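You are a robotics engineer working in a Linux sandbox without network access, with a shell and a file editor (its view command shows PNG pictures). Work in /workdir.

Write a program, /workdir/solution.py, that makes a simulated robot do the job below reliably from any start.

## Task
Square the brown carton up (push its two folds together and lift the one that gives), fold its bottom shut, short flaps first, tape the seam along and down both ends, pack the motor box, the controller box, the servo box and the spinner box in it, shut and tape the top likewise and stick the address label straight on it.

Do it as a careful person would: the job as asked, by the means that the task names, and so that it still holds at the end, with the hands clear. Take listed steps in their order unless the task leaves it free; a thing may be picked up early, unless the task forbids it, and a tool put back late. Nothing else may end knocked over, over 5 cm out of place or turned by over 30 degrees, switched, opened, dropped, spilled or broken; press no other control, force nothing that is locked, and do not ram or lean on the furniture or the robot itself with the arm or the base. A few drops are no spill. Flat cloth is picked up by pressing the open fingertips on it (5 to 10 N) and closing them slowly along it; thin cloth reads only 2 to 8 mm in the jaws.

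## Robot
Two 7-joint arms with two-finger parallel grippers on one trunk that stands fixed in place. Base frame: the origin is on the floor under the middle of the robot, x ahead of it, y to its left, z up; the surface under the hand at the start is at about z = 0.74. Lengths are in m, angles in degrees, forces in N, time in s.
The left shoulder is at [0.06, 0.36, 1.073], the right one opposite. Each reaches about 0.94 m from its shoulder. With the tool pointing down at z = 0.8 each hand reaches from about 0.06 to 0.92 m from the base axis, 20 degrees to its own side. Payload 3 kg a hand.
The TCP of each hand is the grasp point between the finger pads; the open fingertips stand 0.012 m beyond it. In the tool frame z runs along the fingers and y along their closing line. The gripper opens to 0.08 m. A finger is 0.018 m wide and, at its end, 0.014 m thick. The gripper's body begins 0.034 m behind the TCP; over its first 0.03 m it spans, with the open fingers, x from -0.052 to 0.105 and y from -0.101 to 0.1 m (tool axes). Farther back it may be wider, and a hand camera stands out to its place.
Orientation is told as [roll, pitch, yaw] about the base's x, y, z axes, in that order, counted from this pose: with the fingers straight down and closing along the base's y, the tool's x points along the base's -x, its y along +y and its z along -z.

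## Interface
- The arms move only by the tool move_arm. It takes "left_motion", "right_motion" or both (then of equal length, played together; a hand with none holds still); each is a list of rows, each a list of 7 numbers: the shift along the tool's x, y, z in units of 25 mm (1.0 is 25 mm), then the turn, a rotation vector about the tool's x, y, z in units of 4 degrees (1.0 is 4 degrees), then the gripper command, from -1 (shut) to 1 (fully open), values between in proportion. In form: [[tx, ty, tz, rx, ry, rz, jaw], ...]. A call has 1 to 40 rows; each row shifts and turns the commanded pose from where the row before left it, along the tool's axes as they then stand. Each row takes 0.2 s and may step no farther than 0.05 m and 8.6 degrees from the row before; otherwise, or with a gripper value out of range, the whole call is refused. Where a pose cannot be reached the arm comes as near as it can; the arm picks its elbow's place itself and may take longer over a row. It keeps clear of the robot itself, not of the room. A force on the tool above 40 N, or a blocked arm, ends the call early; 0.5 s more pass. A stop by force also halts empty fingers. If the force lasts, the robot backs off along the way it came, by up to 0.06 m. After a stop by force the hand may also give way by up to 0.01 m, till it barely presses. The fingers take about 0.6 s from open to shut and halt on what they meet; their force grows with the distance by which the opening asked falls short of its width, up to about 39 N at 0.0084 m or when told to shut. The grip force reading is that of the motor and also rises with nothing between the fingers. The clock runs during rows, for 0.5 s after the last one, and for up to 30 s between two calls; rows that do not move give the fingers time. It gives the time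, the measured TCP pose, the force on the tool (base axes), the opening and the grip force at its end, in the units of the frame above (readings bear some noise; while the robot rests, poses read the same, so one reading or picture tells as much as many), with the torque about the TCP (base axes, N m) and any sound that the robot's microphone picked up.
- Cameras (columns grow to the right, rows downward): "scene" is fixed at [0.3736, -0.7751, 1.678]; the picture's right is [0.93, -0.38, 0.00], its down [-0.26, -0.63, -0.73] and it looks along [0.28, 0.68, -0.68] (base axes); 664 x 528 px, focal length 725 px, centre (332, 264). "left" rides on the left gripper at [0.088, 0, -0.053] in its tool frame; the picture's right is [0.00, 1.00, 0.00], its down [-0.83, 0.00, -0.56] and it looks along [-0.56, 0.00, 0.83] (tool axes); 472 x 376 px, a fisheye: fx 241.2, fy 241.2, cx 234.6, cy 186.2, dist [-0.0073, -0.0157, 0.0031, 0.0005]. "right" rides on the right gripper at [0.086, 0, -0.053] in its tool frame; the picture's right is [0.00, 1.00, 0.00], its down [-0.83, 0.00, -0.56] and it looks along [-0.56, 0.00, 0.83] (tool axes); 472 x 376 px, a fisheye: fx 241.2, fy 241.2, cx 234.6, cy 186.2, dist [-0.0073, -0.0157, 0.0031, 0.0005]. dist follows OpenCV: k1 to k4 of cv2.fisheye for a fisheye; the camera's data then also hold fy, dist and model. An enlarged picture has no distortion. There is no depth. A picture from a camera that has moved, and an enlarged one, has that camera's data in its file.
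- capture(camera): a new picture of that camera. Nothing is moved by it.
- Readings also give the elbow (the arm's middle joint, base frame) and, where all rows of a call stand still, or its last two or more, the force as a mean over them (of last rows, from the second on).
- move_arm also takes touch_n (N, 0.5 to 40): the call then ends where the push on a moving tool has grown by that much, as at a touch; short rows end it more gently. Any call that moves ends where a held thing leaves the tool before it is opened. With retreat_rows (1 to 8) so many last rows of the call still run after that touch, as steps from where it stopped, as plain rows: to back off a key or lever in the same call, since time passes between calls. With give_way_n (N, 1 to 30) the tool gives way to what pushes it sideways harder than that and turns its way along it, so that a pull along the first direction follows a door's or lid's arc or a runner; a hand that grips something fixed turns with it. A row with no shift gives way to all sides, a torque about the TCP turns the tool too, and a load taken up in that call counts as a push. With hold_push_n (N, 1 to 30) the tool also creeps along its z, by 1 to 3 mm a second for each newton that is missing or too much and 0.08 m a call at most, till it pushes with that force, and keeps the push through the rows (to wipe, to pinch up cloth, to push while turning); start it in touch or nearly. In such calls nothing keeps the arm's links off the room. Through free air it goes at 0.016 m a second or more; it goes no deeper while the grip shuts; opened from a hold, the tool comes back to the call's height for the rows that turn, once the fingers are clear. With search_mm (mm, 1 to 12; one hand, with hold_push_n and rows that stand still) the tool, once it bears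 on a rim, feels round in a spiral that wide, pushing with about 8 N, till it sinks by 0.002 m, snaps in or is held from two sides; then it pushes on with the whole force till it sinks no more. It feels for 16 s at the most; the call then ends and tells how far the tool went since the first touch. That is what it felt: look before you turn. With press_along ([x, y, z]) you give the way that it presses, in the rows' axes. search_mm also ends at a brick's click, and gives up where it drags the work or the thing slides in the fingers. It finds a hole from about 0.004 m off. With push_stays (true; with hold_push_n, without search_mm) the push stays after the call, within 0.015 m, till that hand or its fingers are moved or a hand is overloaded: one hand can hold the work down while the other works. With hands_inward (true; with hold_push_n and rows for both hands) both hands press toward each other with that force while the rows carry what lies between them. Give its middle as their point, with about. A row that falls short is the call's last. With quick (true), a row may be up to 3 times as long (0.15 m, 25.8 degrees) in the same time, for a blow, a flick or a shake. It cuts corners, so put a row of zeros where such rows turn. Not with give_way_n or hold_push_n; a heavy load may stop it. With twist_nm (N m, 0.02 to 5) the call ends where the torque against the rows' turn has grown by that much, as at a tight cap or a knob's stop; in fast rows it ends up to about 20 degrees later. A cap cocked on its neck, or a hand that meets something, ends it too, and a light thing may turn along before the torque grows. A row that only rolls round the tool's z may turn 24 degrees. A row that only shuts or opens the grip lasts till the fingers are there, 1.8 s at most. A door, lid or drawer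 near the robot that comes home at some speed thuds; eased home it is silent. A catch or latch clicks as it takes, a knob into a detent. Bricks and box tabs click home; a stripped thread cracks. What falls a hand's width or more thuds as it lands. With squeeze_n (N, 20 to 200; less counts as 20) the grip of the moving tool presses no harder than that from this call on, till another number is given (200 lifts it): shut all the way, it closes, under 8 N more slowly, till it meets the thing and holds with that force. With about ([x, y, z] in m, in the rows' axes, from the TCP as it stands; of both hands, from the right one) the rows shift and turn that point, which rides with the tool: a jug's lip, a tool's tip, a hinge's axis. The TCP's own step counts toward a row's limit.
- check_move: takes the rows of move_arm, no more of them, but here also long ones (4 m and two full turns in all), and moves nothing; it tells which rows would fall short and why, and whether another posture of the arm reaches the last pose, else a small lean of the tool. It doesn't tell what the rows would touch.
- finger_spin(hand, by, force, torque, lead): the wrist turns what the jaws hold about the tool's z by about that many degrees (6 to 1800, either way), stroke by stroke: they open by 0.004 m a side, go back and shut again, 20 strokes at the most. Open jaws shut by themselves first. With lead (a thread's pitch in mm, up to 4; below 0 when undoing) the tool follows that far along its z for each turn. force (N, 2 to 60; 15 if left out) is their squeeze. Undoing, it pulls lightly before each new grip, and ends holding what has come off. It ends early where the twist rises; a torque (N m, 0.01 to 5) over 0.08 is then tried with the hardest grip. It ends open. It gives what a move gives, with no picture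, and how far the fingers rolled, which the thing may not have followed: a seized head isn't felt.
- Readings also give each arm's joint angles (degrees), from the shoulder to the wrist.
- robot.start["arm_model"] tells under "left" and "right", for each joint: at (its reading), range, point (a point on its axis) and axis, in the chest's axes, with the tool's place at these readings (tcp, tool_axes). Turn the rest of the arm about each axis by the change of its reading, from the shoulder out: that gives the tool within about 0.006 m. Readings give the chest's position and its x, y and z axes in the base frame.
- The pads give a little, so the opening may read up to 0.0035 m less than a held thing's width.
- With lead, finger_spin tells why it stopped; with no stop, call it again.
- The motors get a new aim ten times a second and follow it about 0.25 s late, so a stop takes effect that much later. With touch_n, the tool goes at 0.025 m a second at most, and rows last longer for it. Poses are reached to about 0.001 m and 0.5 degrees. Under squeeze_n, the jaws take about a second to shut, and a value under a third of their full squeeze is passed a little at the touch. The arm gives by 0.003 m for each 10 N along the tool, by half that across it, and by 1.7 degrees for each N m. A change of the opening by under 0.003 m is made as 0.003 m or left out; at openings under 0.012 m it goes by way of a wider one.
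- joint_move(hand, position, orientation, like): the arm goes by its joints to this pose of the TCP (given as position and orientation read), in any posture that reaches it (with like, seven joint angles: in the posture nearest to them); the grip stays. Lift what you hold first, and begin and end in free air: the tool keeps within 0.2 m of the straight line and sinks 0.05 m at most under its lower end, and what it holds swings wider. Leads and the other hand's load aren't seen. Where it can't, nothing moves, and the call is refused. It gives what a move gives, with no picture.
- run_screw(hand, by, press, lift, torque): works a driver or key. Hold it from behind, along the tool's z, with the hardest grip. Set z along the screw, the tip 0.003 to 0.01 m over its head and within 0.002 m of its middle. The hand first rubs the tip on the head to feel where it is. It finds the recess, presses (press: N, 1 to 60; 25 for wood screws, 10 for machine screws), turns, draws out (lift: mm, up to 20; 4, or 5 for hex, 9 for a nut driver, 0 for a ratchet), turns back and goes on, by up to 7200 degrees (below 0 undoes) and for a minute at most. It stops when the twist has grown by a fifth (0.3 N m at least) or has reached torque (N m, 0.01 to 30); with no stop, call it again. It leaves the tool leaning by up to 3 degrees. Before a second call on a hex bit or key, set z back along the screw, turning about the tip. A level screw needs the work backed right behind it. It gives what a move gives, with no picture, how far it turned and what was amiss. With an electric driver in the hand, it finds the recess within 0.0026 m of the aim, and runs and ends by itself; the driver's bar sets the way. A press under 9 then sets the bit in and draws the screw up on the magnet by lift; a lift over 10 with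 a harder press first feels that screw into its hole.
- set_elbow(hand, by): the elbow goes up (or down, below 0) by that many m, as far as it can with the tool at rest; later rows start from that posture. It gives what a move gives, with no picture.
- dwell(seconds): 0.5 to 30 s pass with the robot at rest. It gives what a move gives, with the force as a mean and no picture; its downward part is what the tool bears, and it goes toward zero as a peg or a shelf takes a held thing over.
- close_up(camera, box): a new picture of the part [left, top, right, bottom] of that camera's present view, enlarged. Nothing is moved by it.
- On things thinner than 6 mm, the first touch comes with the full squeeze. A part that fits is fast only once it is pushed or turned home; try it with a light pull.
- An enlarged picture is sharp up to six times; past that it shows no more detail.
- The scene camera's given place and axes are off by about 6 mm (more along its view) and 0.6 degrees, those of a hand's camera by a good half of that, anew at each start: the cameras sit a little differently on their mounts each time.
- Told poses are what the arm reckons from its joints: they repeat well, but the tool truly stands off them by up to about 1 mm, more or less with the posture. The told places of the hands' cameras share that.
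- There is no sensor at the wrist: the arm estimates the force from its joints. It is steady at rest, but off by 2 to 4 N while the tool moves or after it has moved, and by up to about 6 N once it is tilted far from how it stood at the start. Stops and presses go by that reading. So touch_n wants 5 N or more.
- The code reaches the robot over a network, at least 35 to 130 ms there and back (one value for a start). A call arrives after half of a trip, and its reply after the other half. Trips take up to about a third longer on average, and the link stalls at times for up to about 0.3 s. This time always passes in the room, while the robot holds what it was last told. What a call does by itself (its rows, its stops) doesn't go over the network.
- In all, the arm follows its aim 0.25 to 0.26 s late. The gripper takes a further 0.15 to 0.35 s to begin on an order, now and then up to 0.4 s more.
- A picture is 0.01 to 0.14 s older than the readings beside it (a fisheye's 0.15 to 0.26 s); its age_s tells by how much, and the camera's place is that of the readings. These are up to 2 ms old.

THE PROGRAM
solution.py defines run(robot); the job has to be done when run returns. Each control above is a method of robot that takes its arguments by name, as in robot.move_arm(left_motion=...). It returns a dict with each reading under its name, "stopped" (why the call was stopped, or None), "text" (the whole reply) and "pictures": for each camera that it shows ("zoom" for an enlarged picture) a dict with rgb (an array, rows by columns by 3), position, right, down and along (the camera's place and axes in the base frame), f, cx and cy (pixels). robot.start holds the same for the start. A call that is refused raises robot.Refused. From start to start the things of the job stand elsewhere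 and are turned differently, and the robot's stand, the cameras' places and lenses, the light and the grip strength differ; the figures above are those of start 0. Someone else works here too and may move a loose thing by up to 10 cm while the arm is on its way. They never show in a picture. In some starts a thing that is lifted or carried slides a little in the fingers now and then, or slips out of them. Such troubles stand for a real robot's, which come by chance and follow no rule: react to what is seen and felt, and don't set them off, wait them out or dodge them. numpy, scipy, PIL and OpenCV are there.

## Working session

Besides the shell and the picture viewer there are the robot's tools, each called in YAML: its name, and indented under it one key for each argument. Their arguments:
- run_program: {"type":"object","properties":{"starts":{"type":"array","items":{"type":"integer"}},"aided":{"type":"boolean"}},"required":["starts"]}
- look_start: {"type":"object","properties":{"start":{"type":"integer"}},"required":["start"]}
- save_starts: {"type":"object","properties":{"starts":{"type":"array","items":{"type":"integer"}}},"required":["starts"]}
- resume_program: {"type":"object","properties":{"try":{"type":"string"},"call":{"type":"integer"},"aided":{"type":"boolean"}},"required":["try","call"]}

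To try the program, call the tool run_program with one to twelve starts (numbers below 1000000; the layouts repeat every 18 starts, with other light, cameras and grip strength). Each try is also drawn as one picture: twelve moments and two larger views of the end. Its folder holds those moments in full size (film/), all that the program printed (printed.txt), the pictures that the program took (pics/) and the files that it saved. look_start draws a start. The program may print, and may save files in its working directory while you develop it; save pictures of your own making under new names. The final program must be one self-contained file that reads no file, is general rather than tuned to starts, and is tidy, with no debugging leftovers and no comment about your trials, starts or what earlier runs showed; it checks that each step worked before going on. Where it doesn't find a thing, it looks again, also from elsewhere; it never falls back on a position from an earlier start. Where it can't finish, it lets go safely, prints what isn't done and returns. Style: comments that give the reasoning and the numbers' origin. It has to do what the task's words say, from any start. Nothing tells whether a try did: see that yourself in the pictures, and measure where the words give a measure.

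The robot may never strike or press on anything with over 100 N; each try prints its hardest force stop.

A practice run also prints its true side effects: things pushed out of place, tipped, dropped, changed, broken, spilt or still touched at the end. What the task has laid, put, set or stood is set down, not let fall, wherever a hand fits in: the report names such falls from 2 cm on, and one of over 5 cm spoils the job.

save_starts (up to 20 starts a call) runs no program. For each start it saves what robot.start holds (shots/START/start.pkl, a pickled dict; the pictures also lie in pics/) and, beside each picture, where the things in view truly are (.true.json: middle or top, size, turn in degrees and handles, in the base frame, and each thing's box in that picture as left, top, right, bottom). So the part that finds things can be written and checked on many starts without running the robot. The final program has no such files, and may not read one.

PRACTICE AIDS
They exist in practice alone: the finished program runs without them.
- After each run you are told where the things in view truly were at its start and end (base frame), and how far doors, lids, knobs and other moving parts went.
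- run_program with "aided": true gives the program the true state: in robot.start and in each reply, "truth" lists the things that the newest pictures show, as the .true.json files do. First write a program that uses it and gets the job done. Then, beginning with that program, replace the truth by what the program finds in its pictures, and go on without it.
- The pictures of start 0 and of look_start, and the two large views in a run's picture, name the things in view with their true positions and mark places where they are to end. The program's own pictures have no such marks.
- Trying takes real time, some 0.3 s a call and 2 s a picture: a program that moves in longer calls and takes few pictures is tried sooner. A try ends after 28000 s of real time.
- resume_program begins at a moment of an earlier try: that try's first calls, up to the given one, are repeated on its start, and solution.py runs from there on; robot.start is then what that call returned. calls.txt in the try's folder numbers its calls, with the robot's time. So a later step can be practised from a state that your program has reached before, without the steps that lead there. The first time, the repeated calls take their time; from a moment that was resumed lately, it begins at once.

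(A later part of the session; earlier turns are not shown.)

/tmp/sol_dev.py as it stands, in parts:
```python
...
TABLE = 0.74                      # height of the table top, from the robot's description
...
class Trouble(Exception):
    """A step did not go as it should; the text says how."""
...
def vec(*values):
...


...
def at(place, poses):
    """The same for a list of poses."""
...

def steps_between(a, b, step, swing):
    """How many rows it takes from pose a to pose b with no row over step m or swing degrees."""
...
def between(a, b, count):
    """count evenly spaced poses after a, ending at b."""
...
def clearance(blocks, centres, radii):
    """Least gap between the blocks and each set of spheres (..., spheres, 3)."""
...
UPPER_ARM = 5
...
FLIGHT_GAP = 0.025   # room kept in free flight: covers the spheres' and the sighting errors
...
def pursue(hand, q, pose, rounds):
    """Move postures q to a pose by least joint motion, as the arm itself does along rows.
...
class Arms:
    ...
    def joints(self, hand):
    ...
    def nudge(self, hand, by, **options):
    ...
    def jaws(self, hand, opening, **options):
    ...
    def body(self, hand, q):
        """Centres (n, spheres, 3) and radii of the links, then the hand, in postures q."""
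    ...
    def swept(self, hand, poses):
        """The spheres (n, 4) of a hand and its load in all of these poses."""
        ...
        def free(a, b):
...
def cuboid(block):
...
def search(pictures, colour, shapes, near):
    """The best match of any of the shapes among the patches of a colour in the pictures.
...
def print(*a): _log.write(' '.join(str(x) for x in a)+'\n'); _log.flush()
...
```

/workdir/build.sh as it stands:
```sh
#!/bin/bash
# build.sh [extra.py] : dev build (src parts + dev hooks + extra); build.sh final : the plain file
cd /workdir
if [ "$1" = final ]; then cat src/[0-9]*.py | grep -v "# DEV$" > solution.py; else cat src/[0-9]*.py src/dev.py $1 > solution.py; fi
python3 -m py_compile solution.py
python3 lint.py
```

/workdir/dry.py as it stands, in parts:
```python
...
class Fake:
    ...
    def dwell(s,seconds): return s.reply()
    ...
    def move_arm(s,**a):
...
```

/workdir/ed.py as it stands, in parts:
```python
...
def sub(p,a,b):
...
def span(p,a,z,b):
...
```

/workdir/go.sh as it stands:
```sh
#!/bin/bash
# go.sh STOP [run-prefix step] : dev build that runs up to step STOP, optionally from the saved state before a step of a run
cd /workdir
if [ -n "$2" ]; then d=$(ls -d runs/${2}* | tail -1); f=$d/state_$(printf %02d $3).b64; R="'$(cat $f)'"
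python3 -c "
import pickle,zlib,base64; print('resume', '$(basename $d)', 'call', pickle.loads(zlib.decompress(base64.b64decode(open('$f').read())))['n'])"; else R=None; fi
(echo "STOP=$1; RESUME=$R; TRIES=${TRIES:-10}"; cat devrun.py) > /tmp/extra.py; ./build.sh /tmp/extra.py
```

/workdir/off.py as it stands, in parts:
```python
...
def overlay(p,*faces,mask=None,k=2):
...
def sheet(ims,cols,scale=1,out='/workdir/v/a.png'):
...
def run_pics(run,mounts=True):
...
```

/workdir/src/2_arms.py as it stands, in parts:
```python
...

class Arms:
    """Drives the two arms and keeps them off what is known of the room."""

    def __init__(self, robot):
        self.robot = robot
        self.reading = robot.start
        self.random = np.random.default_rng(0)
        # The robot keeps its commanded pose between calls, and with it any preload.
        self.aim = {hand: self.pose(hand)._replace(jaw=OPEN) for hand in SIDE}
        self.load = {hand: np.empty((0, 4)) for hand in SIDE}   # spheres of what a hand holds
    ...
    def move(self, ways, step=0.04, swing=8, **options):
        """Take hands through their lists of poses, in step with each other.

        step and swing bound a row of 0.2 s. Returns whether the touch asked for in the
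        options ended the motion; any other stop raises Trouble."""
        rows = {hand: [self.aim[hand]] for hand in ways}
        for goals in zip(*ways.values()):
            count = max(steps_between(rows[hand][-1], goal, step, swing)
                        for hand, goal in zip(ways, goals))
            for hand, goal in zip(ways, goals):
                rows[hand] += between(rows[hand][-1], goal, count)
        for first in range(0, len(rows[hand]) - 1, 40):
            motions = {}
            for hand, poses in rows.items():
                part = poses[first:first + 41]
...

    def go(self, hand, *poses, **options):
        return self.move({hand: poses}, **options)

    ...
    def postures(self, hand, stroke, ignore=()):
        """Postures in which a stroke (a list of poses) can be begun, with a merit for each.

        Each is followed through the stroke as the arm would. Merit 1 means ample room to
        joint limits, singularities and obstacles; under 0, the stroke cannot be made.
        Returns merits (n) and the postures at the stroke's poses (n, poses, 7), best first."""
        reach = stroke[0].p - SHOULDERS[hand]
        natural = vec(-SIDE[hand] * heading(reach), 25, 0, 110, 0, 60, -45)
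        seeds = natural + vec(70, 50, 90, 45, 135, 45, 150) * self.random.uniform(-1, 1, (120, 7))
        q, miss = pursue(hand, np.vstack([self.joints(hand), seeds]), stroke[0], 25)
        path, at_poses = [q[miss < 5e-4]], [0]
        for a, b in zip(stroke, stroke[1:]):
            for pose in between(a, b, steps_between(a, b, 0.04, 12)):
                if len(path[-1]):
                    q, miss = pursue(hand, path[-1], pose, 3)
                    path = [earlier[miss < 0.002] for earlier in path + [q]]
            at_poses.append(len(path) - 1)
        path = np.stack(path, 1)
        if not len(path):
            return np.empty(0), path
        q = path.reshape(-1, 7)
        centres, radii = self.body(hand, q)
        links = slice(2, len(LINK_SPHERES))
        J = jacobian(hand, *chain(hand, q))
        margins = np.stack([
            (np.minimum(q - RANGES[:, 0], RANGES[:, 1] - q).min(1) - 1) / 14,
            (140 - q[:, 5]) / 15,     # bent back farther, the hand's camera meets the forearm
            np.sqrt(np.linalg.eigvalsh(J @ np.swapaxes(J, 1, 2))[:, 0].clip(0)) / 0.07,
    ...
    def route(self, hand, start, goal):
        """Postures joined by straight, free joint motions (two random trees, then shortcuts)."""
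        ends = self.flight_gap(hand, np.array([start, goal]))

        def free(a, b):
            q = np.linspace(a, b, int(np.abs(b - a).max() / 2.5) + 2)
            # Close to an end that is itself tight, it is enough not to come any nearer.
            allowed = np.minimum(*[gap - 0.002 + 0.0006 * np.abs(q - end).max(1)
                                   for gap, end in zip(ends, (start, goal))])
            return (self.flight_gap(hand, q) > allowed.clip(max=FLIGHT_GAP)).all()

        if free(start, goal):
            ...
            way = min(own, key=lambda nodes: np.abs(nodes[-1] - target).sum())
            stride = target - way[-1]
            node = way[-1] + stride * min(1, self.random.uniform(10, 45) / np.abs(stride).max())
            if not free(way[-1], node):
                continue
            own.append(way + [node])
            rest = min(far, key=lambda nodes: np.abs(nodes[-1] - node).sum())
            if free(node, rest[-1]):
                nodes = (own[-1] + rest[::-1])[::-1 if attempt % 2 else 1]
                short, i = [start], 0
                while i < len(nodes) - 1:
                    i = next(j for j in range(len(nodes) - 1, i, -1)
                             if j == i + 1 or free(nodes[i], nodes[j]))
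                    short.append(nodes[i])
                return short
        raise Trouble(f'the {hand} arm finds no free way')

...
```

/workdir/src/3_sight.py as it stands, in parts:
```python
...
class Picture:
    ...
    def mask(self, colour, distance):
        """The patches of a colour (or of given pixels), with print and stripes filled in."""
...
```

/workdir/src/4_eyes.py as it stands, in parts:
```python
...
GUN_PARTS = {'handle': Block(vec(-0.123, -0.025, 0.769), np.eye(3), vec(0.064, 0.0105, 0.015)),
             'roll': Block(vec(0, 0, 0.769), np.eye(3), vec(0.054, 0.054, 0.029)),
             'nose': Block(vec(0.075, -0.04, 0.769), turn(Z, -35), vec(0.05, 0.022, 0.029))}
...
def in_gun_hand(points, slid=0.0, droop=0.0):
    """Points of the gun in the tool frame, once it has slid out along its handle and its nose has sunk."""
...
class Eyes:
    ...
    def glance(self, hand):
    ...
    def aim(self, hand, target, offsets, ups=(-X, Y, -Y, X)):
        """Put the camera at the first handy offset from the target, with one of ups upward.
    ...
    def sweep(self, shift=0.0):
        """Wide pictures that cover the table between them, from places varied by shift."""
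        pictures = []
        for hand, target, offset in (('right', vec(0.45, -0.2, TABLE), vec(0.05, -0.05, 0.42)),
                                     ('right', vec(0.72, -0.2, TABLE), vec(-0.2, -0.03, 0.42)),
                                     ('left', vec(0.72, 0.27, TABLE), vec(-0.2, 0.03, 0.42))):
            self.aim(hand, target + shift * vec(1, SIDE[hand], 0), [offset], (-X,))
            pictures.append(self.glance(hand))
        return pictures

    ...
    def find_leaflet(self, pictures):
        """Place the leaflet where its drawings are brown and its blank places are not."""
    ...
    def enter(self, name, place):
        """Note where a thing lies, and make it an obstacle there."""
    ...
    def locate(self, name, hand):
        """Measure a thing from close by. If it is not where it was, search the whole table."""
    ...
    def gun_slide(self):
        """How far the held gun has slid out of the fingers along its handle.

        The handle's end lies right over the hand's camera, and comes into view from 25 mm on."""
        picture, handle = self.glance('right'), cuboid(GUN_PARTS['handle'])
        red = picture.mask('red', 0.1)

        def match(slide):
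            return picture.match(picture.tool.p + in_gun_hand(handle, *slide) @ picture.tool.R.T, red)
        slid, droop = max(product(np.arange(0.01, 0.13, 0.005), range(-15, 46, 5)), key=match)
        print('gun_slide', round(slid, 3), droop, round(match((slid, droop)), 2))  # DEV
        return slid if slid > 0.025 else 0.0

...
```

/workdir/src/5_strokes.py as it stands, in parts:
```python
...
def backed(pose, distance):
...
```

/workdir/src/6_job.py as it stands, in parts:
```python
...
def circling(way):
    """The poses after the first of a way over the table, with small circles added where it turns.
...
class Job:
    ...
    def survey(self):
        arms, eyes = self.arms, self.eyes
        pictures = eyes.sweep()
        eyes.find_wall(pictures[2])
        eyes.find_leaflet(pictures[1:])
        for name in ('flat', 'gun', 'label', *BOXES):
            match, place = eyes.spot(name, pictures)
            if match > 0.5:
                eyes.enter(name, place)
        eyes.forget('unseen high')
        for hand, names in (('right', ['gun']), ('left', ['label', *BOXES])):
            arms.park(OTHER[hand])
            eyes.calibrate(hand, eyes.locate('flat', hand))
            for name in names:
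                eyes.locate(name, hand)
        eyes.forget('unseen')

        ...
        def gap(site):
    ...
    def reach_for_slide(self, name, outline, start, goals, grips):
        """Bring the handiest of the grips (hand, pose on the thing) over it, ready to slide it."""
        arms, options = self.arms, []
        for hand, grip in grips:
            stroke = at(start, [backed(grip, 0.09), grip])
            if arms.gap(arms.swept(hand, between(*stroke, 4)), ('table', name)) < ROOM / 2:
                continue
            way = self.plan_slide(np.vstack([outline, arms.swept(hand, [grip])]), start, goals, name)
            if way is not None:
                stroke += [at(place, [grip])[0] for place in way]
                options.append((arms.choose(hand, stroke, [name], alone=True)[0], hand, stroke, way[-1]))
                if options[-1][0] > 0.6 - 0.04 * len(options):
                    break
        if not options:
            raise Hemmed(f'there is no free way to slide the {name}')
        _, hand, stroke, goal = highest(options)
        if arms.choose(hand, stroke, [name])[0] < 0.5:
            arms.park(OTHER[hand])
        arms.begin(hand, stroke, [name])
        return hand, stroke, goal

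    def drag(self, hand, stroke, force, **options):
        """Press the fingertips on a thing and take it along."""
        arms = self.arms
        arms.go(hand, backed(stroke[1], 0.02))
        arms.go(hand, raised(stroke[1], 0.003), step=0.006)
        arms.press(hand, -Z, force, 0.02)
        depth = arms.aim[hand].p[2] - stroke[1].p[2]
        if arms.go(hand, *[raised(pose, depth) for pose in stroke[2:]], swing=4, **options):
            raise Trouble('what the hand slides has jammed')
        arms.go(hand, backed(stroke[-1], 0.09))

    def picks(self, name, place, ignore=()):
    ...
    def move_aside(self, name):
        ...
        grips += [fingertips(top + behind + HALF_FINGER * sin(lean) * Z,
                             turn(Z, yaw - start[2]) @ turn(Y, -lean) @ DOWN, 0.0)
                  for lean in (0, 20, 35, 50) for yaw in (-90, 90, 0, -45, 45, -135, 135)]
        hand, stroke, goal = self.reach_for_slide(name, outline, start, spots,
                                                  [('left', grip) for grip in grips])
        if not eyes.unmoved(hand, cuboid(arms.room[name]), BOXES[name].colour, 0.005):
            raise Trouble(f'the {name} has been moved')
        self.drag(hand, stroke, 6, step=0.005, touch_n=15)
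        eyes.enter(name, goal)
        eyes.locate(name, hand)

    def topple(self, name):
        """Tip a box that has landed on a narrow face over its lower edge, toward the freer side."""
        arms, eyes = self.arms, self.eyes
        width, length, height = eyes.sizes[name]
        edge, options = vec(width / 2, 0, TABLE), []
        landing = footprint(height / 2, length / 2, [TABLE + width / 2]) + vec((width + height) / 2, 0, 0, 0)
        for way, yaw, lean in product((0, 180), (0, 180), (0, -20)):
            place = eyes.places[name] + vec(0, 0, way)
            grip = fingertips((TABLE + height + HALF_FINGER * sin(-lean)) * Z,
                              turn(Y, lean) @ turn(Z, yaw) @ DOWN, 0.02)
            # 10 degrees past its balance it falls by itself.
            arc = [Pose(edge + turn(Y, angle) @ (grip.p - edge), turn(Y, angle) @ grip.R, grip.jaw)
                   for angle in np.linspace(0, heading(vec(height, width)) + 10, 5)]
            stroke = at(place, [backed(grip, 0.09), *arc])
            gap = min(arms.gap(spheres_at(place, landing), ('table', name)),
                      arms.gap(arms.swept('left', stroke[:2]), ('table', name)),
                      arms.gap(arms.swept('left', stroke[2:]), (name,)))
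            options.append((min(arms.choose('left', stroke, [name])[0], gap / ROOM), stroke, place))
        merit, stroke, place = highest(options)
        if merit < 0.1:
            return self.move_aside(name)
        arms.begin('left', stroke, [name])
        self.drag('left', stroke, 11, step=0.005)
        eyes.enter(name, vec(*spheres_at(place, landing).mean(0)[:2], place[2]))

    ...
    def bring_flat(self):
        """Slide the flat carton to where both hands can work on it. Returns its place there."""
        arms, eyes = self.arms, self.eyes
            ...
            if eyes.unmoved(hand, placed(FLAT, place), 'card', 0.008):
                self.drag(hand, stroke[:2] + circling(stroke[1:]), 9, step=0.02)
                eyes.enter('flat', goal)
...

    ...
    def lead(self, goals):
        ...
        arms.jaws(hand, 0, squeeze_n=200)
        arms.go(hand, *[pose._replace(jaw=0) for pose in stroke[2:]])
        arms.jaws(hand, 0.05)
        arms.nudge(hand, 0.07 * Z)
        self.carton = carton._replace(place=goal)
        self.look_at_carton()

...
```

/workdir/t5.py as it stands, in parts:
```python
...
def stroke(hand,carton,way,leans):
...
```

View /workdir/runs/106_start54/film.png

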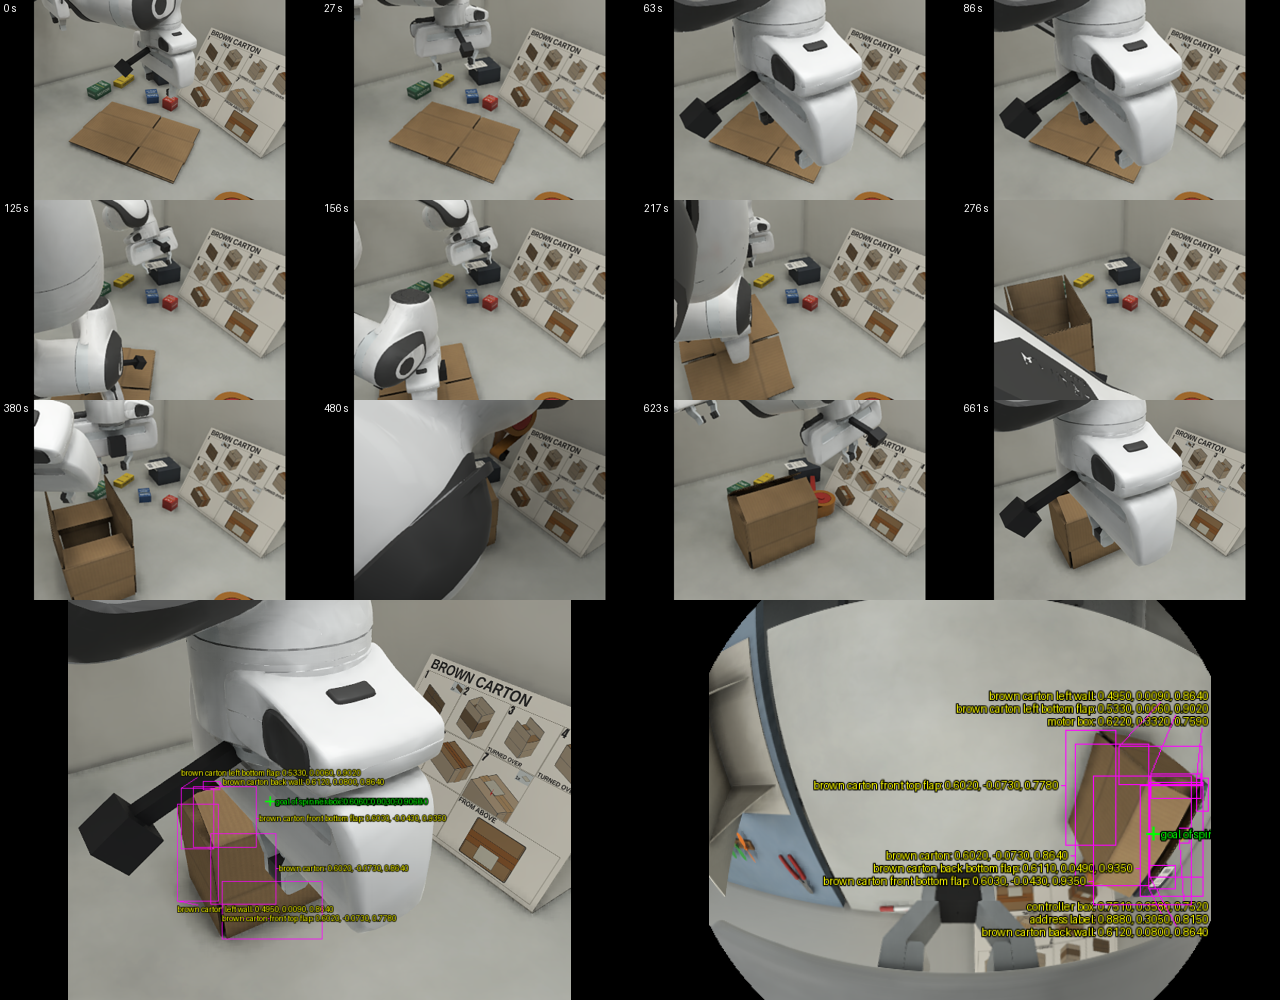

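```bash
cd /workdir && cat > solution.py <<'EOF'
import numpy as np
from scipy.spatial.transform import Rotation
DOWN=np.diag([-1.,1,-1])
def run(robot):
    log=open('log.txt','w')
    def show(tag):
        r=robot.dwell(seconds=0.5)
        for cam in ('right','left','scene'):
            p=robot.capture(camera=cam)
            g=[t for t in p.get('truth',[]) if 'gun' in t['name']]
            if g: print(tag,cam,g[0]['centre'],g[0].get('yaw'),g[0].get('tilt'),file=log)
        print(tag,r['time_s'],r['right_position'],r['right_gripper_width'],r['right_grasp_force'],r['right_wrist_force'],file=log,flush=True)
        return r
    r=show('a')
    R=Rotation.from_euler('xyz',r['right_orientation'],degrees=True).as_matrix()@DOWN
    d=R.T@np.array([0,0,-0.01])/0.025
    for k in range(3):
        r=robot.move_arm(right_motion=[[*map(float,d),0,0,0,-1]]*3); print(r['stopped'],file=log)
        show('b')
EOF
```

```text
(no output)
```

resume_program:
  try: "105_start54"
  call: 325
  aided: true

```text
start 54: the program ran to its end; ended at 496 s after 19 calls; force stops 0; side effects: parcel back bottom is still touched; parcel front bottom is still touched; parcel gun is still touched; picture: runs/107_start54/film.png
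truly, at the start (base frame, m): brown carton middle [0.661, -0.049, 0.742], turned 121.0 degrees; motor box middle [0.622, 0.332, 0.759], turned -71.0 degrees; brown carton inside top [0.697, -0.027, 0.818], turned 121.0 degrees; controller box middle [0.751, 0.358, 0.752], turned 114.0 degrees; servo box middle [0.784, 0.177, 0.755], turned 156.0 degrees; spinner box middle [0.814, 0.092, 0.76], turned 107.0 degrees; address label middle [0.888, 0.305, 0.815], turned -100.0 degrees; brown carton left top flap middle [0.608, -0.122, 0.748], turned to 0.0 degrees (shut 90.0, open 0.0); brown carton left wall middle [0.679, -0.079, 0.748], turned to 2.0 degrees (shut 90.0, open 0.0); brown carton front top flap middle [0.587, -0.094, 0.742], turned to 0.0 degrees (shut 90.0, open 0.0); brown carton left bottom flap middle [0.75, -0.037, 0.748], turned to 0.0 degrees (shut 90.0, open 0.0); brown carton front bottom flap middle [0.735, -0.004, 0.742], turned to 0.0 degrees (shut 90.0, open 0.0); brown carton back top flap middle [0.509, 0.034, 0.751], turned to 0.0 degrees (shut 90.0, open 0.0); brown carton back wall middle [0.583, 0.079, 0.751], turned to 178.0 degrees (shut 90.0, open 0.0); brown carton right top flap middle [0.494, 0.066, 0.744], turned to -0.0 degrees (shut 90.0, open 0.0); brown carton right wall middle [0.565, 0.109, 0.744], turned to 2.0 degrees (shut 90.0, open 0.0)
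truly, at the end (base frame, m): brown carton middle [0.604, -0.073, 0.864], turned -3.0 degrees; motor box middle [0.622, 0.332, 0.759], turned -71.0 degrees; brown carton inside top [0.608, 0.004, 0.906], turned -3.0 degrees; controller box middle [0.751, 0.358, 0.752], turned 114.0 degrees; brown carton left bottom flap middle [0.535, 0.007, 0.902], turned to 99.4 degrees (shut 90.0, open 0.0); red tape gun middle [0.806, -0.008, 1.066], turned 0.0 degrees; brown carton left wall middle [0.497, 0.01, 0.864], turned to 89.1 degrees (shut 90.0, open 0.0); brown carton front bottom flap middle [0.606, -0.035, 0.913], turned to 88.6 degrees (shut 90.0, open 0.0); brown carton back bottom flap middle [0.612, 0.043, 0.913], turned to 88.8 degrees (shut 90.0, open 0.0); brown carton back wall middle [0.614, 0.081, 0.864], turned to 90.9 degrees (shut 90.0, open 0.0); brown carton right bottom flap middle [0.683, 0.001, 0.901], turned to 100.4 degrees (shut 90.0, open 0.0); brown carton left top flap middle [0.497, 0.01, 0.781], turned to 0.0 degrees (shut 90.0, open 0.0); brown carton right wall middle [0.72, -0.001, 0.864], turned to 89.1 degrees (shut 90.0, open 0.0); brown carton right top flap middle [0.72, -0.002, 0.782], turned to -0.0 degrees (shut 90.0, open 0.0); leaflet middle [0.984, -0.07, 0.873], turned -90.0 degrees
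truly, parts that move: brown carton left top flap turns from 90 (shut) to 0 (open) degrees: 0 at the start, 0 to 0 on the way, 0 at the end; brown carton left wall turns from 90 (shut) to 0 (open) degrees: 2 at the start, 2 to 89.4 on the way, 89.1 at the end; brown carton front top flap turns from 90 (shut) to 0 (open) degrees: 0 at the start, 0 to 0.8 on the way, 0.8 at the end; brown carton left bottom flap turns from 90 (shut) to 0 (open) degrees: 0 at the start, 0 to 99.5 on the way, 99.4 at the end; brown carton front bottom flap turns from 90 (shut) to 0 (open) degrees: 0 at the start, 0 to 88.6 on the way, 88.6 at the end; brown carton back top flap turns from 90 (shut) to 0 (open) degrees: 0 at the start, 0 to 0.7 on the way, 0.7 at the end; brown carton back wall turns from 90 (shut) to 0 (open) degrees: 178 at the start, 90.6 to 178 on the way, 90.9 at the end; brown carton right top flap turns from 90 (shut) to 0 (open) degrees: -0 at the start, -0 to -0 on the way, -0 at the end
```

```bash
cd /workdir && cat runs/107_start54/log.txt; ls runs/107_start54/pics | tail -12 | tr '\n' ' '
```

```text
a right [0.807, -0.008, 1.157] 0.0 90
a left [0.807, -0.008, 1.157] 0.0 90
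a scene [0.807, -0.008, 1.157] 0.0 90
a 489.0 [0.7883, -0.0049, 1.1944] 0.022 21.1 [1.6, 0.0, -3.4]
None
b right [0.806, -0.008, 1.127] 0.0 90
b left [0.806, -0.008, 1.127] 0.0 90
b scene [0.806, -0.008, 1.127] 0.0 90
b 491.4 [0.7877, -0.0046, 1.1646] 0.022 20.4 [1.4, -0.4, -3.4]
None
b right [0.806, -0.008, 1.097] 0.0 90
b left [0.806, -0.008, 1.097] 0.0 90
b scene [0.806, -0.008, 1.097] 0.0 90
b 493.7 [0.7883, -0.0043, 1.1343] 0.022 20.6 [0.4, 0.0, -2.4]
None
b right [0.806, -0.008, 1.066] 0.0 90
b left [0.806, -0.008, 1.066] 0.0 90
b scene [0.806, -0.008, 1.066] 0.0 90
b 496.0 [0.7878, -0.0047, 1.1036] 0.022 21.0 [0.5, 0.7, -2.5]
383_right.json 383_right.png 384_left.json 384_left.png 385_scene.json 385_scene.png 388_right.json 388_right.png 389_left.json 389_left.png 390_scene.json 390_scene.png 
```

```bash
cd /workdir && cat > t17.py <<'EOF'
import re,glob,sys,numpy as np
# path of the right hand from lifting the gun to the far end, and back
for d in sorted(glob.glob(f'runs/{sys.argv[1]}*')):
    out=[];P=None
    for l in open(d+'/log.txt'):
        if l.startswith('grasp'): P=[];q=[]
        m=re.search(r' R (-?\d+),(-?\d+),(-?\d+)',l)
        if m:
            p=np.array(m.groups(),float)
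            if P is not None:
                P=P or [last]; P.append(p)
                k=re.search(r' q([-\d,]+)',l[m.end():])
                if k: q.append(k.group(1))
            last=p
        if l.startswith('gun_slide') and P:
            P=np.array(P); out.append(f"{np.linalg.norm(np.diff(P,axis=0),axis=1).sum()/1000:.2f}m zmax{P[:,2].max():.0f} n{len(q)} [{q[-1]}]"); P=None
    allz=[int(x) for x in re.findall(r'j [RL] -?\d+,-?\d+,(\d+)',open(d+'/log.txt').read())]
    print(d[-7:],out,'z>1300:',sum(z>1300 for z in allz),'of',len(allz))
EOF
python3 t17.py 105
```

```text
start54 [] z>1300: 2 of 301
start55 [] z>1300: 0 of 299
start56 ['0.62m zmax1194 n2 [-15,46,52,70,42,52,87]', '0.60m zmax1120 n3 [-3,42,30,73,62,57,74]'] z>1300: 0 of 246
start57 ['0.78m zmax1194 n4 [-24,46,62,78,37,48,88]', '0.77m zmax1161 n4 [-2,37,25,79,68,58,71]'] z>1300: 0 of 262
start58 ['0.68m zmax1195 n3 [-16,47,52,69,41,51,88]', '0.63m zmax1121 n3 [-4,42,30,75,63,55,74]'] z>1300: 0 of 259
start59 ['0.81m zmax1279 n4 [-19,46,53,70,41,51,88]', '0.85m zmax1314 n3 [-5,39,26,78,67,56,72]'] z>1300: 4 of 278
start60 ['0.60m zmax1194 n2 [-25,45,59,77,39,48,87]', '0.54m zmax1120 n2 [-6,38,26,79,68,57,71]'] z>1300: 0 of 259
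start61 ['0.66m zmax1195 n3 [-19,49,57,70,36,52,89]', '0.62m zmax1120 n2 [-17,53,54,72,38,51,82]'] z>1300: 1 of 280
start62 ['0.86m zmax1195 n5 [-18,48,56,70,37,53,89]', '0.96m zmax1374 n4 [-5,44,33,71,58,58,75]'] z>1300: 3 of 274
start63 ['0.62m zmax1194 n2 [-14,48,51,66,40,54,89]', '0.56m zmax1120 n3 [-3,46,30,68,59,59,76]'] z>1300: 0 of 297
```

```bash
cd /workdir && cat ed.py && cat > /tmp/e1.py <<'EOF'
from ed import *
# --- sweep covers the near left too
sub(E,"""                                     ('left', vec(0.72, 0.27, TABLE), vec(-0.2, 0.03, 0.42))):""",
"""                                     ('left', vec(0.72, 0.27, TABLE), vec(-0.2, 0.03, 0.42)),
                                     ('left', vec(0.45, 0.27, TABLE), vec(0.05, 0.03, 0.42))):""")
sub(J,"eyes.find_leaflet(pictures[1:])","eyes.find_leaflet(pictures[1:3])")
# --- follow / wall guard
sub(A,'''class Arms:
    """Drives''','''def follow(hand, q, stroke):
    """Take postures q from the first pose of a stroke (a list of poses) through the others.

    Returns the paths (n, moments, 7) of those that keep up, and the moments of the poses."""
    path, at_poses = [q], [0]
    for a, b in zip(stroke, stroke[1:]):
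        for pose in between(a, b, steps_between(a, b, 0.04, 12)):
            if len(path[-1]):
                q, miss = pursue(hand, path[-1], pose, 3)
                path = [earlier[miss < 0.002] for earlier in path + [q]]
        at_poses.append(len(path) - 1)
    return np.stack(path, 1), at_poses


class Arms:
    """Drives''')
span(A,"        path, at_poses = [q[miss < 5e-4]], [0]\n","        if not len(path):\n",
"        path, at_poses = follow(hand, q[miss < 5e-4], stroke)\n")
sub(A,'''        """Postures in which a stroke (a list of poses) can be begun, with a merit for each.''','''        """Postures in which a stroke can be begun, with a merit for each.''')
sub(A,'''        rows = {hand: [self.aim[hand]] for hand in ways}
''','''        if 'left' in ways:
            self.mind_wall(ways['left'])
        rows = {hand: [self.aim[hand]] for hand in ways}
''')
sub(A,'''    def go(self, hand, *poses, **options):''','''    def mind_wall(self, poses):
        """With its hand near the shoulder an arm swings its elbow far out, the left one to the wall."""
        for q in follow('left', self.joints('left')[None], [self.aim['left'], *poses])[0]:
            centres, radii = self.body('left', q)
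            gaps = clearance([self.room['left wall']], centres[:, :UPPER_ARM], radii[:UPPER_ARM])
            if gaps.min() < min(gaps[0] - 0.002, 0.004):
                raise Trouble('the left elbow would meet the wall')

    def go(self, hand, *poses, **options):''')
# --- retreat is part of a slide's stroke
sub(J,"""                stroke += [at(place, [grip])[0] for place in way]
""","""                stroke += [at(place, [grip])[0] for place in way] + at(way[-1], [backed(grip, 0.09)])
""")
sub(J,'''        """Press the fingertips on a thing and take it along."""''','''        """Press the fingertips on a thing and take it along; the stroke begins and ends in the air."""''')
sub(J,"for pose in stroke[2:]], swing=4, **options):","for pose in stroke[2:-1]], swing=4, **options):")
sub(J,"        arms.go(hand, backed(stroke[-1], 0.09))\n","        arms.go(hand, stroke[-1])\n")
sub(J,"stroke = at(place, [backed(grip, 0.09), *arc])","stroke = at(place, [backed(grip, 0.09), *arc, backed(arc[-1], 0.09)])")
sub(J,"arms.gap(arms.swept('left', stroke[2:]), (name,)))","arms.gap(arms.swept('left', stroke[2:-1]), (name,)))")
sub(J,"self.drag(hand, stroke[:2] + circling(stroke[1:]), 9, step=0.02)","self.drag(hand, stroke[:2] + circling(stroke[1:-1]) + stroke[-1:], 9, step=0.02)")
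sub(J,"""        arms.go(hand, *[pose._replace(jaw=0) for pose in stroke[2:]])
        arms.jaws(hand, 0.05)
        arms.nudge(hand, 0.07 * Z)
""","""        arms.go(hand, *[pose._replace(jaw=0) for pose in stroke[2:-1]])
        arms.jaws(hand, 0.05)
        arms.go(hand, stroke[-1])
""")
sub(J,"""        eyes.enter(name, goal)
        eyes.locate(name, hand)
""","""        eyes.enter(name, goal)
        if np.linalg.norm((eyes.locate(name, hand) - goal)[:2]) > 0.02:
            raise Trouble(f'the {name} has not followed the hand')
""")
# --- taut detours
sub(A,'''        def free(a, b):
''','''        def free(a, b, room=FLIGHT_GAP):
''')
sub(A,"allowed.clip(max=FLIGHT_GAP)).all()\n","""allowed.clip(max=room)).all()

        def taut(nodes):
            \"\"\"Leave out what nodes can be spared, and draw the others in while there is ample room.\"\"\"
            short, i = [start], 0
            while i < len(nodes) - 1:
                i = next(j for j in range(len(nodes) - 1, i, -1) if j == i + 1 or free(nodes[i], nodes[j]))
                short.append(nodes[i])
            for i in [*range(1, len(short) - 1)] * 25:
                before, node, after = short[i - 1:i + 2]
                node = node + ((before + after) / 2 - node) * self.random.uniform(0, 1, 7) ** 2
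                if free(before, node, 1.6 * FLIGHT_GAP) and free(node, after, 1.6 * FLIGHT_GAP):
                    short[i] = node
            return short
""")
span(A,"                nodes = (own[-1] + rest[::-1])[::-1 if attempt % 2 else 1]\n","        raise Trouble(f'the {hand} arm finds no free way')",
"                return taut((own[-1] + rest[::-1])[::-1 if attempt % 2 else 1])\n")
sub(A,"(two random trees, then shortcuts)","(two random trees that grow together)")
EOF
python3 /tmp/e1.py 2>&1 | tail -3; PYTHONPATH=$PYTHONPATH:/workdir python3 -c "print(1)"; git -C /workdir status 2>/dev/null | head -1
```

```text
A,S,E,K,J=['/workdir/src/'+n for n in ('2_arms.py','3_sight.py','4_eyes.py','5_strokes.py','6_job.py')]
G='/workdir/src/1_geometry.py'
def sub(p,a,b):
    s=open(p).read(); assert s.count(a)==1,(p,a,s.count(a)); open(p,'w').write(s.replace(a,b))
def span(p,a,z,b):
    "replace from the start of a up to (not including) z"
    s=open(p).read(); assert s.count(a)==1,(p,a,s.count(a)); i=s.index(a); j=s.index(z,i+1); open(p,'w').write(s[:i]+b+s[j:])
1
```

```bash
cd /workdir && grep -c "mind_wall" src/2_arms.py; grep -h "gun_slide\|gun@\|TEST\|EMUL" runs/103*/log.txt | sed 's/^.*gun@/gun@/' | tr '\n' ';'; cat /tmp/slide.py; cat > t18.py <<'EOF'
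exec(open('off.py').read())
ims=[]
for run in ('105_start56','105_start59','105_start62','105_start61'):
    S=run_pics(run); L=open(glob.glob(f'runs/{run}*')[0]+'/log.txt').read().split('\n')
    import re
    i=[k for k,l in enumerate(L) if l.startswith('gun_slide')][0]
    n=int(re.search(r'\[(\d+)\]',L[i-1]).group(1))+1
    s=[s for s in S if s['n']==n][0]; p=s['pic']
    ims.append(overlay(p,p.tool.p+in_gun_hand(cuboid(GUN_PARTS['handle']),0.01,0)@p.tool.R.T,k=1))
sheet(ims,4,0.8)
EOF
python3 t18.py
```

```text
2
gun@r(-34,18,7);gun@r(-36,17,8);gun@r(-46,11,10);gun@r(-81,9,20);gun@r(-80,17,21);EMULATED 0.04;gun_slide 0.05 -5 0.74;gun_slide 0.05 -5 0.76;gun@r(-34,18,8);gun@r(-35,17,7);gun@r(-46,10,10);EMULATED 0.07;gun_slide 0.075 5 0.6;gun_slide 0.075 0 0.56;gun@r(-35,17,7);gun@r(-36,17,7);gun@r(-47,11,10);EMULATED 0.105;gun_slide 0.12 0 0.64;gun_slide 0.12 0 0.65;gun@r(-36,17,8);gun@r(-37,17,6);gun_slide 0.01 -5 0.78;gun@r(-35,18,7);gun_slide 0.015 0 0.78;_gs=Eyes.gun_slide; SL=[0.04,0.07,0.105]
def _gs2(s):
    import inspect
    if SL and inspect.stack()[1].function=='lay_strip':
        a=s.arms; d=SL.pop(0); z=a.aim['right'].p[2]
        a.nudge('right',(TABLE+0.21-z)*Z,step=0.02)
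        a.nudge('right',-0.04*Z,step=0.002,touch_n=6); a.nudge('right',0.002*Z)
        a.jaws('right',0.027); a.wait(0.5); a.nudge('right',d*Z,step=0.02); a.jaws('right',0,squeeze_n=200); a.wait(1)
        if z>a.aim['right'].p[2]: a.nudge('right',(z-a.aim['right'].p[2])*Z,step=0.02)
        print('EMULATED',d)
    return _gs(s)
Eyes.gun_slide=_gs2
```

View /workdir/v/a.png

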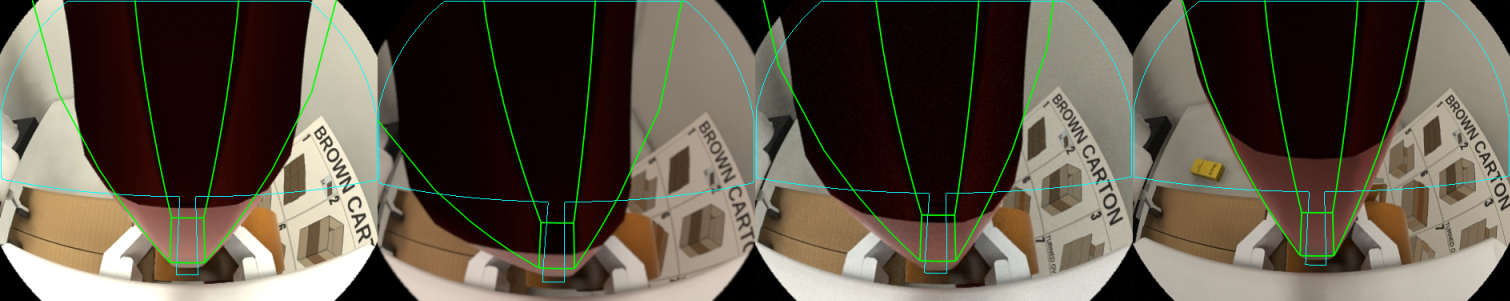

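```bash
cd /workdir && cat > t18.py <<'EOF'
exec(open('off.py').read())
import re
for d in sorted(glob.glob('runs/10[35]*')):
    run=d[5:]; L=open(d+'/log.txt').read().split('\n'); I=[k for k,l in enumerate(L) if l.startswith('gun_slide')]
    if not I: continue
    S=run_pics(run); out=[]
    for i in I:
        n=int(re.search(r'\[(\d+)\]',L[i-1]).group(1))+1
        p=[s for s in S if s['n']==n][0]['pic']; red=p.mask('red',0.1)
        out.append(f"{L[i].split()[1]}:{red[4:16,200:270].mean():.2f}/v{np.median(p.value[4:16,200:270]):.2f}")
    print(run,*out)
EOF
python3 t18.py; sed -n 1,128p src/3_sight.py | grep -n "def mask" -A32 | head -60
```

```text
103_start43 0.05:0.00/v0.82 0.05:0.00/v0.90 0.075:0.00/v0.89 0.075:0.00/v0.85 0.12:0.00/v0.90 0.12:0.00/v0.89 0.01:1.00/v0.03 0.015:1.00/v0.02
105_start56 0.01:1.00/v0.03 0.01:1.00/v0.04 0.01:1.00/v0.03 0.01:1.00/v0.03
105_start57 0.01:1.00/v0.02 0.01:1.00/v0.02 0.01:1.00/v0.02 0.015:1.00/v0.02
105_start58 0.015:1.00/v0.03 0.02:1.00/v0.02 0.015:1.00/v0.02 0.015:1.00/v0.02
105_start59 0.02:1.00/v0.02 0.02:1.00/v0.02 0.02:1.00/v0.02 0.02:1.00/v0.02
105_start60 0.01:1.00/v0.02 0.01:1.00/v0.03 0.01:1.00/v0.03 0.01:1.00/v0.03
105_start61 0.01:1.00/v0.02 0.015:1.00/v0.03 0.01:1.00/v0.02 0.015:1.00/v0.03
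105_start62 0.02:1.00/v0.02 0.02:1.00/v0.02 0.02:1.00/v0.02 0.02:1.00/v0.02
105_start63 0.015:1.00/v0.02 0.015:1.00/v0.02 0.015:1.00/v0.02 0.015:1.00/v0.02
111:    def mask(self, colour, distance):
112-        """The patches of a colour (or of given pixels), with print and stripes filled in."""
113-        pixels = self.coloured(colour) if isinstance(colour, str) else colour
114-        size = int(0.011 * self.f / distance) | 1
115-        mask = cv2.medianBlur(pixels.astype(np.uint8), 3)
116-        mask = cv2.morphologyEx(mask, cv2.MORPH_CLOSE,
117-                                cv2.getStructuringElement(cv2.MORPH_ELLIPSE, (size, size)))
118-        return cv2.drawContours(mask, outlines(mask), -1, 1, -1) > 0
119-
120-    def draw(self, faces):
121-        """The mask that a shape (faces, points, 3) would leave."""
122-        mask = np.zeros(self.shape, np.uint8)
123-        for face in (self.project(faces).clip(-2000, 2000) * 16).round().astype(np.int32):
124-            cv2.fillPoly(mask, [face], 1, shift=4)
125-        return mask > 0
126-
127-    def cover(self, faces, mask):
128-        """The share of a shape that lies on a mask."""
```

```bash
cd /workdir && cat > /tmp/e1.py <<'EOF'
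from ed import *
sub(E,"""        The handle's end lies right over the hand's camera, and comes into view from 25 mm on.\"\"\"
        picture, handle = self.glance('right'), cuboid(GUN_PARTS['handle'])
        red = picture.mask('red', 0.1)
""","""        The handle's end lies right over the hand's camera. Up to some 20 mm it blacks out the
        middle of the picture's upper edge; beyond that it can be measured.\"\"\"
        picture, handle = self.glance('right'), cuboid(GUN_PARTS['handle'])
        if picture.value[4:16, 200:270].mean() < 0.15:
            return 0.0
        red = picture.mask('red', 0.1)
""")
EOF
python3 /tmp/e1.py; ./go.sh 20; cat dry.py | head -70
```

```text
# kinematic dry run: fake robot + eyes that are told the truth
from off import *
import off,zlib,base64,sys,traceback
class Fake:
    class Refused(Exception): pass
    def __init__(s):
        s.start=pickle.load(open('shots/15/start.pkl','rb')); s.q={h:vec(*s.start[h+'_joint angles']) for h in SIDE}; s.w={h:0.08 for h in SIDE}; s.n=0; s.held=0.022; s.worst=(1,''); s.tag=''
        s.cmd={h:s.fk(h) for h in SIDE}
    def fk(s,h): o,a=chain(h,s.q[h][None]); return Pose(o[0,7],a[0,7])
    def reply(s,text=''):
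        s.n+=1; r=dict(stopped=None,text=text,time_s=0)
        for h in SIDE:
            p=s.fk(h); r.update({h+'_position':p.p,h+'_orientation':Rotation.from_matrix(p.R@DOWN).as_euler('xyz',degrees=True),h+'_gripper_width':s.w[h] or s.held,h+'_wrist_force':[0,0,0],h+'_joint angles':s.q[h]})
        return r
    def dwell(s,seconds): return s.reply()
    def joint_move(s,hand,position,orientation,like): s.q[hand]=vec(*like); s.cmd[hand]=s.fk(hand); return s.reply()
    def move_arm(s,**a):
        text=''; hs=[h for h in SIDE if h+'_motion' in a]
        for k in range(len(a[hs[0]+'_motion'])):
            for h in hs:
                row=vec(*a[h+'_motion'][k]); c=s.cmd[h]
                assert np.linalg.norm(row[:3])<=2 and np.linalg.norm(row[3:6])<=2.15
                s.cmd[h]=Pose(c.p+c.R@row[:3]*0.025,c.R@Rotation.from_rotvec(row[3:6]*4,degrees=True).as_matrix()); s.w[h]=(row[6]+1)*0.04
                q,m=pursue(h,s.q[h][None],s.cmd[h],4); s.q[h]=q[0]
                if m[0]>0.003: text='out of reach'
            A=s.arms; A.reading=s.reply(); s.n-=1
            b={h:A.body(h,s.q[h][None]) for h in SIDE}; g=sphere_gap(*b['left'],*b['right'])[0]
            if g<s.worst[0]: s.worst=(round(g,3),'arms '+s.tag)
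            for h in hs:
                for n,blk in A.room.items():
                    if n not in('table','mast') and not n.startswith(('carton','unseen')) and 'column' not in n and not any(w in s.tag for w in n.split()[:1]) and not(n.startswith('gun') and 'tape' in s.tag) and not (n=='feeder' and 'label' in s.tag) and n!=s.skip:
                        g=clearance([blk],b[h][0][:,2:],b[h][1][2:])[0]
                        if g<s.worst[0]: s.worst=(round(g,3),f'{h}-{n} in {s.tag}')
        return s.reply(text)
off.print=lambda *a:None
def dry(L,first=0,verbose=True):
    r=Fake(); job=Job(r); a,e=job.arms,job.eyes; r.arms=a; r.skip=None; notes=[]
    for n,x in L['places'].items(): e.enter(n,x)
    e.forget('unseen'); a.room['left wall']=upright_block(0.65,L['wall']+0.1,0,(2,0.2,1.5))
    y=L['leaf'][2]+90; e.enter_leaflet(vec(*(vec(*L['leaf'][:2],0)-0.0965*turn(Z,y)@X)[:2],y))
    e.glance=e.zoom=lambda *k:None; e.unmoved=lambda *k:True
    e.spot=lambda n,*k:(1.0,e.places[n])
    off.fit_carton=lambda c,p:(1.0,c); off.shows_tape=lambda *k:True; e.seam_shows=lambda c:False; off.fit_label=lambda p,c,s,g,sp:vec(*g); _u=lambda c,x:(e.look('left',placed(x+top_of(c)*Z,c.place),0.11,0.24),x)[1]; _f=iter(range(10**6)); a.force=lambda h:(vec(0,SIDE[h]*40,0)*next(_f) if 'stand' in r.tag or 'over' in r.tag else vec(0,0,0))
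    def press(h,way,f,reach):
        a.nudge(h,way*(0.021 if f==12 and way[2]<-0.99 else 0.005))
        if 'pack' in r.tag: pass
    a.press=press
    _ma=job.move_aside
    def ma(n): notes.append('aside '+n); r.skip=n; _ma(n); r.skip=None
    job.move_aside=ma
    _cs=job.choose_site
    def cs(*k): x=_cs(*k); notes.append(str(x.round(2))); return x
    job.choose_site=cs
    if hasattr(off,'dry_patch'): off.dry_patch(job,r)
    for i,(what,step) in enumerate(job.steps()):
        if i==0: continue
        r.tag=what; t=time.time()
        if what.startswith('pack'):
            n=what[9:]; r.held=BOXES[n].size[int(SLOTS[n].lengthwise)]
        else: r.held=0.022 if 'tape' in what else 0.002
        for k in range(3):
            try: step(); break
            except Trouble as tr: notes.append(f'[{i}] {tr}')
        else: return False,notes,r.worst
        if verbose: print(i,what,r.n,f'{time.time()-t:.1f}s',r.worst)
    return True,notes,r.worst
def known_layout(i):
    T=layout(i)
    for f in glob.glob('runs/*/known0.pkl'):
        if int(f.split('start')[1].split('/')[0])%18==i: T.update(pickle.load(open(f,'rb')))
```

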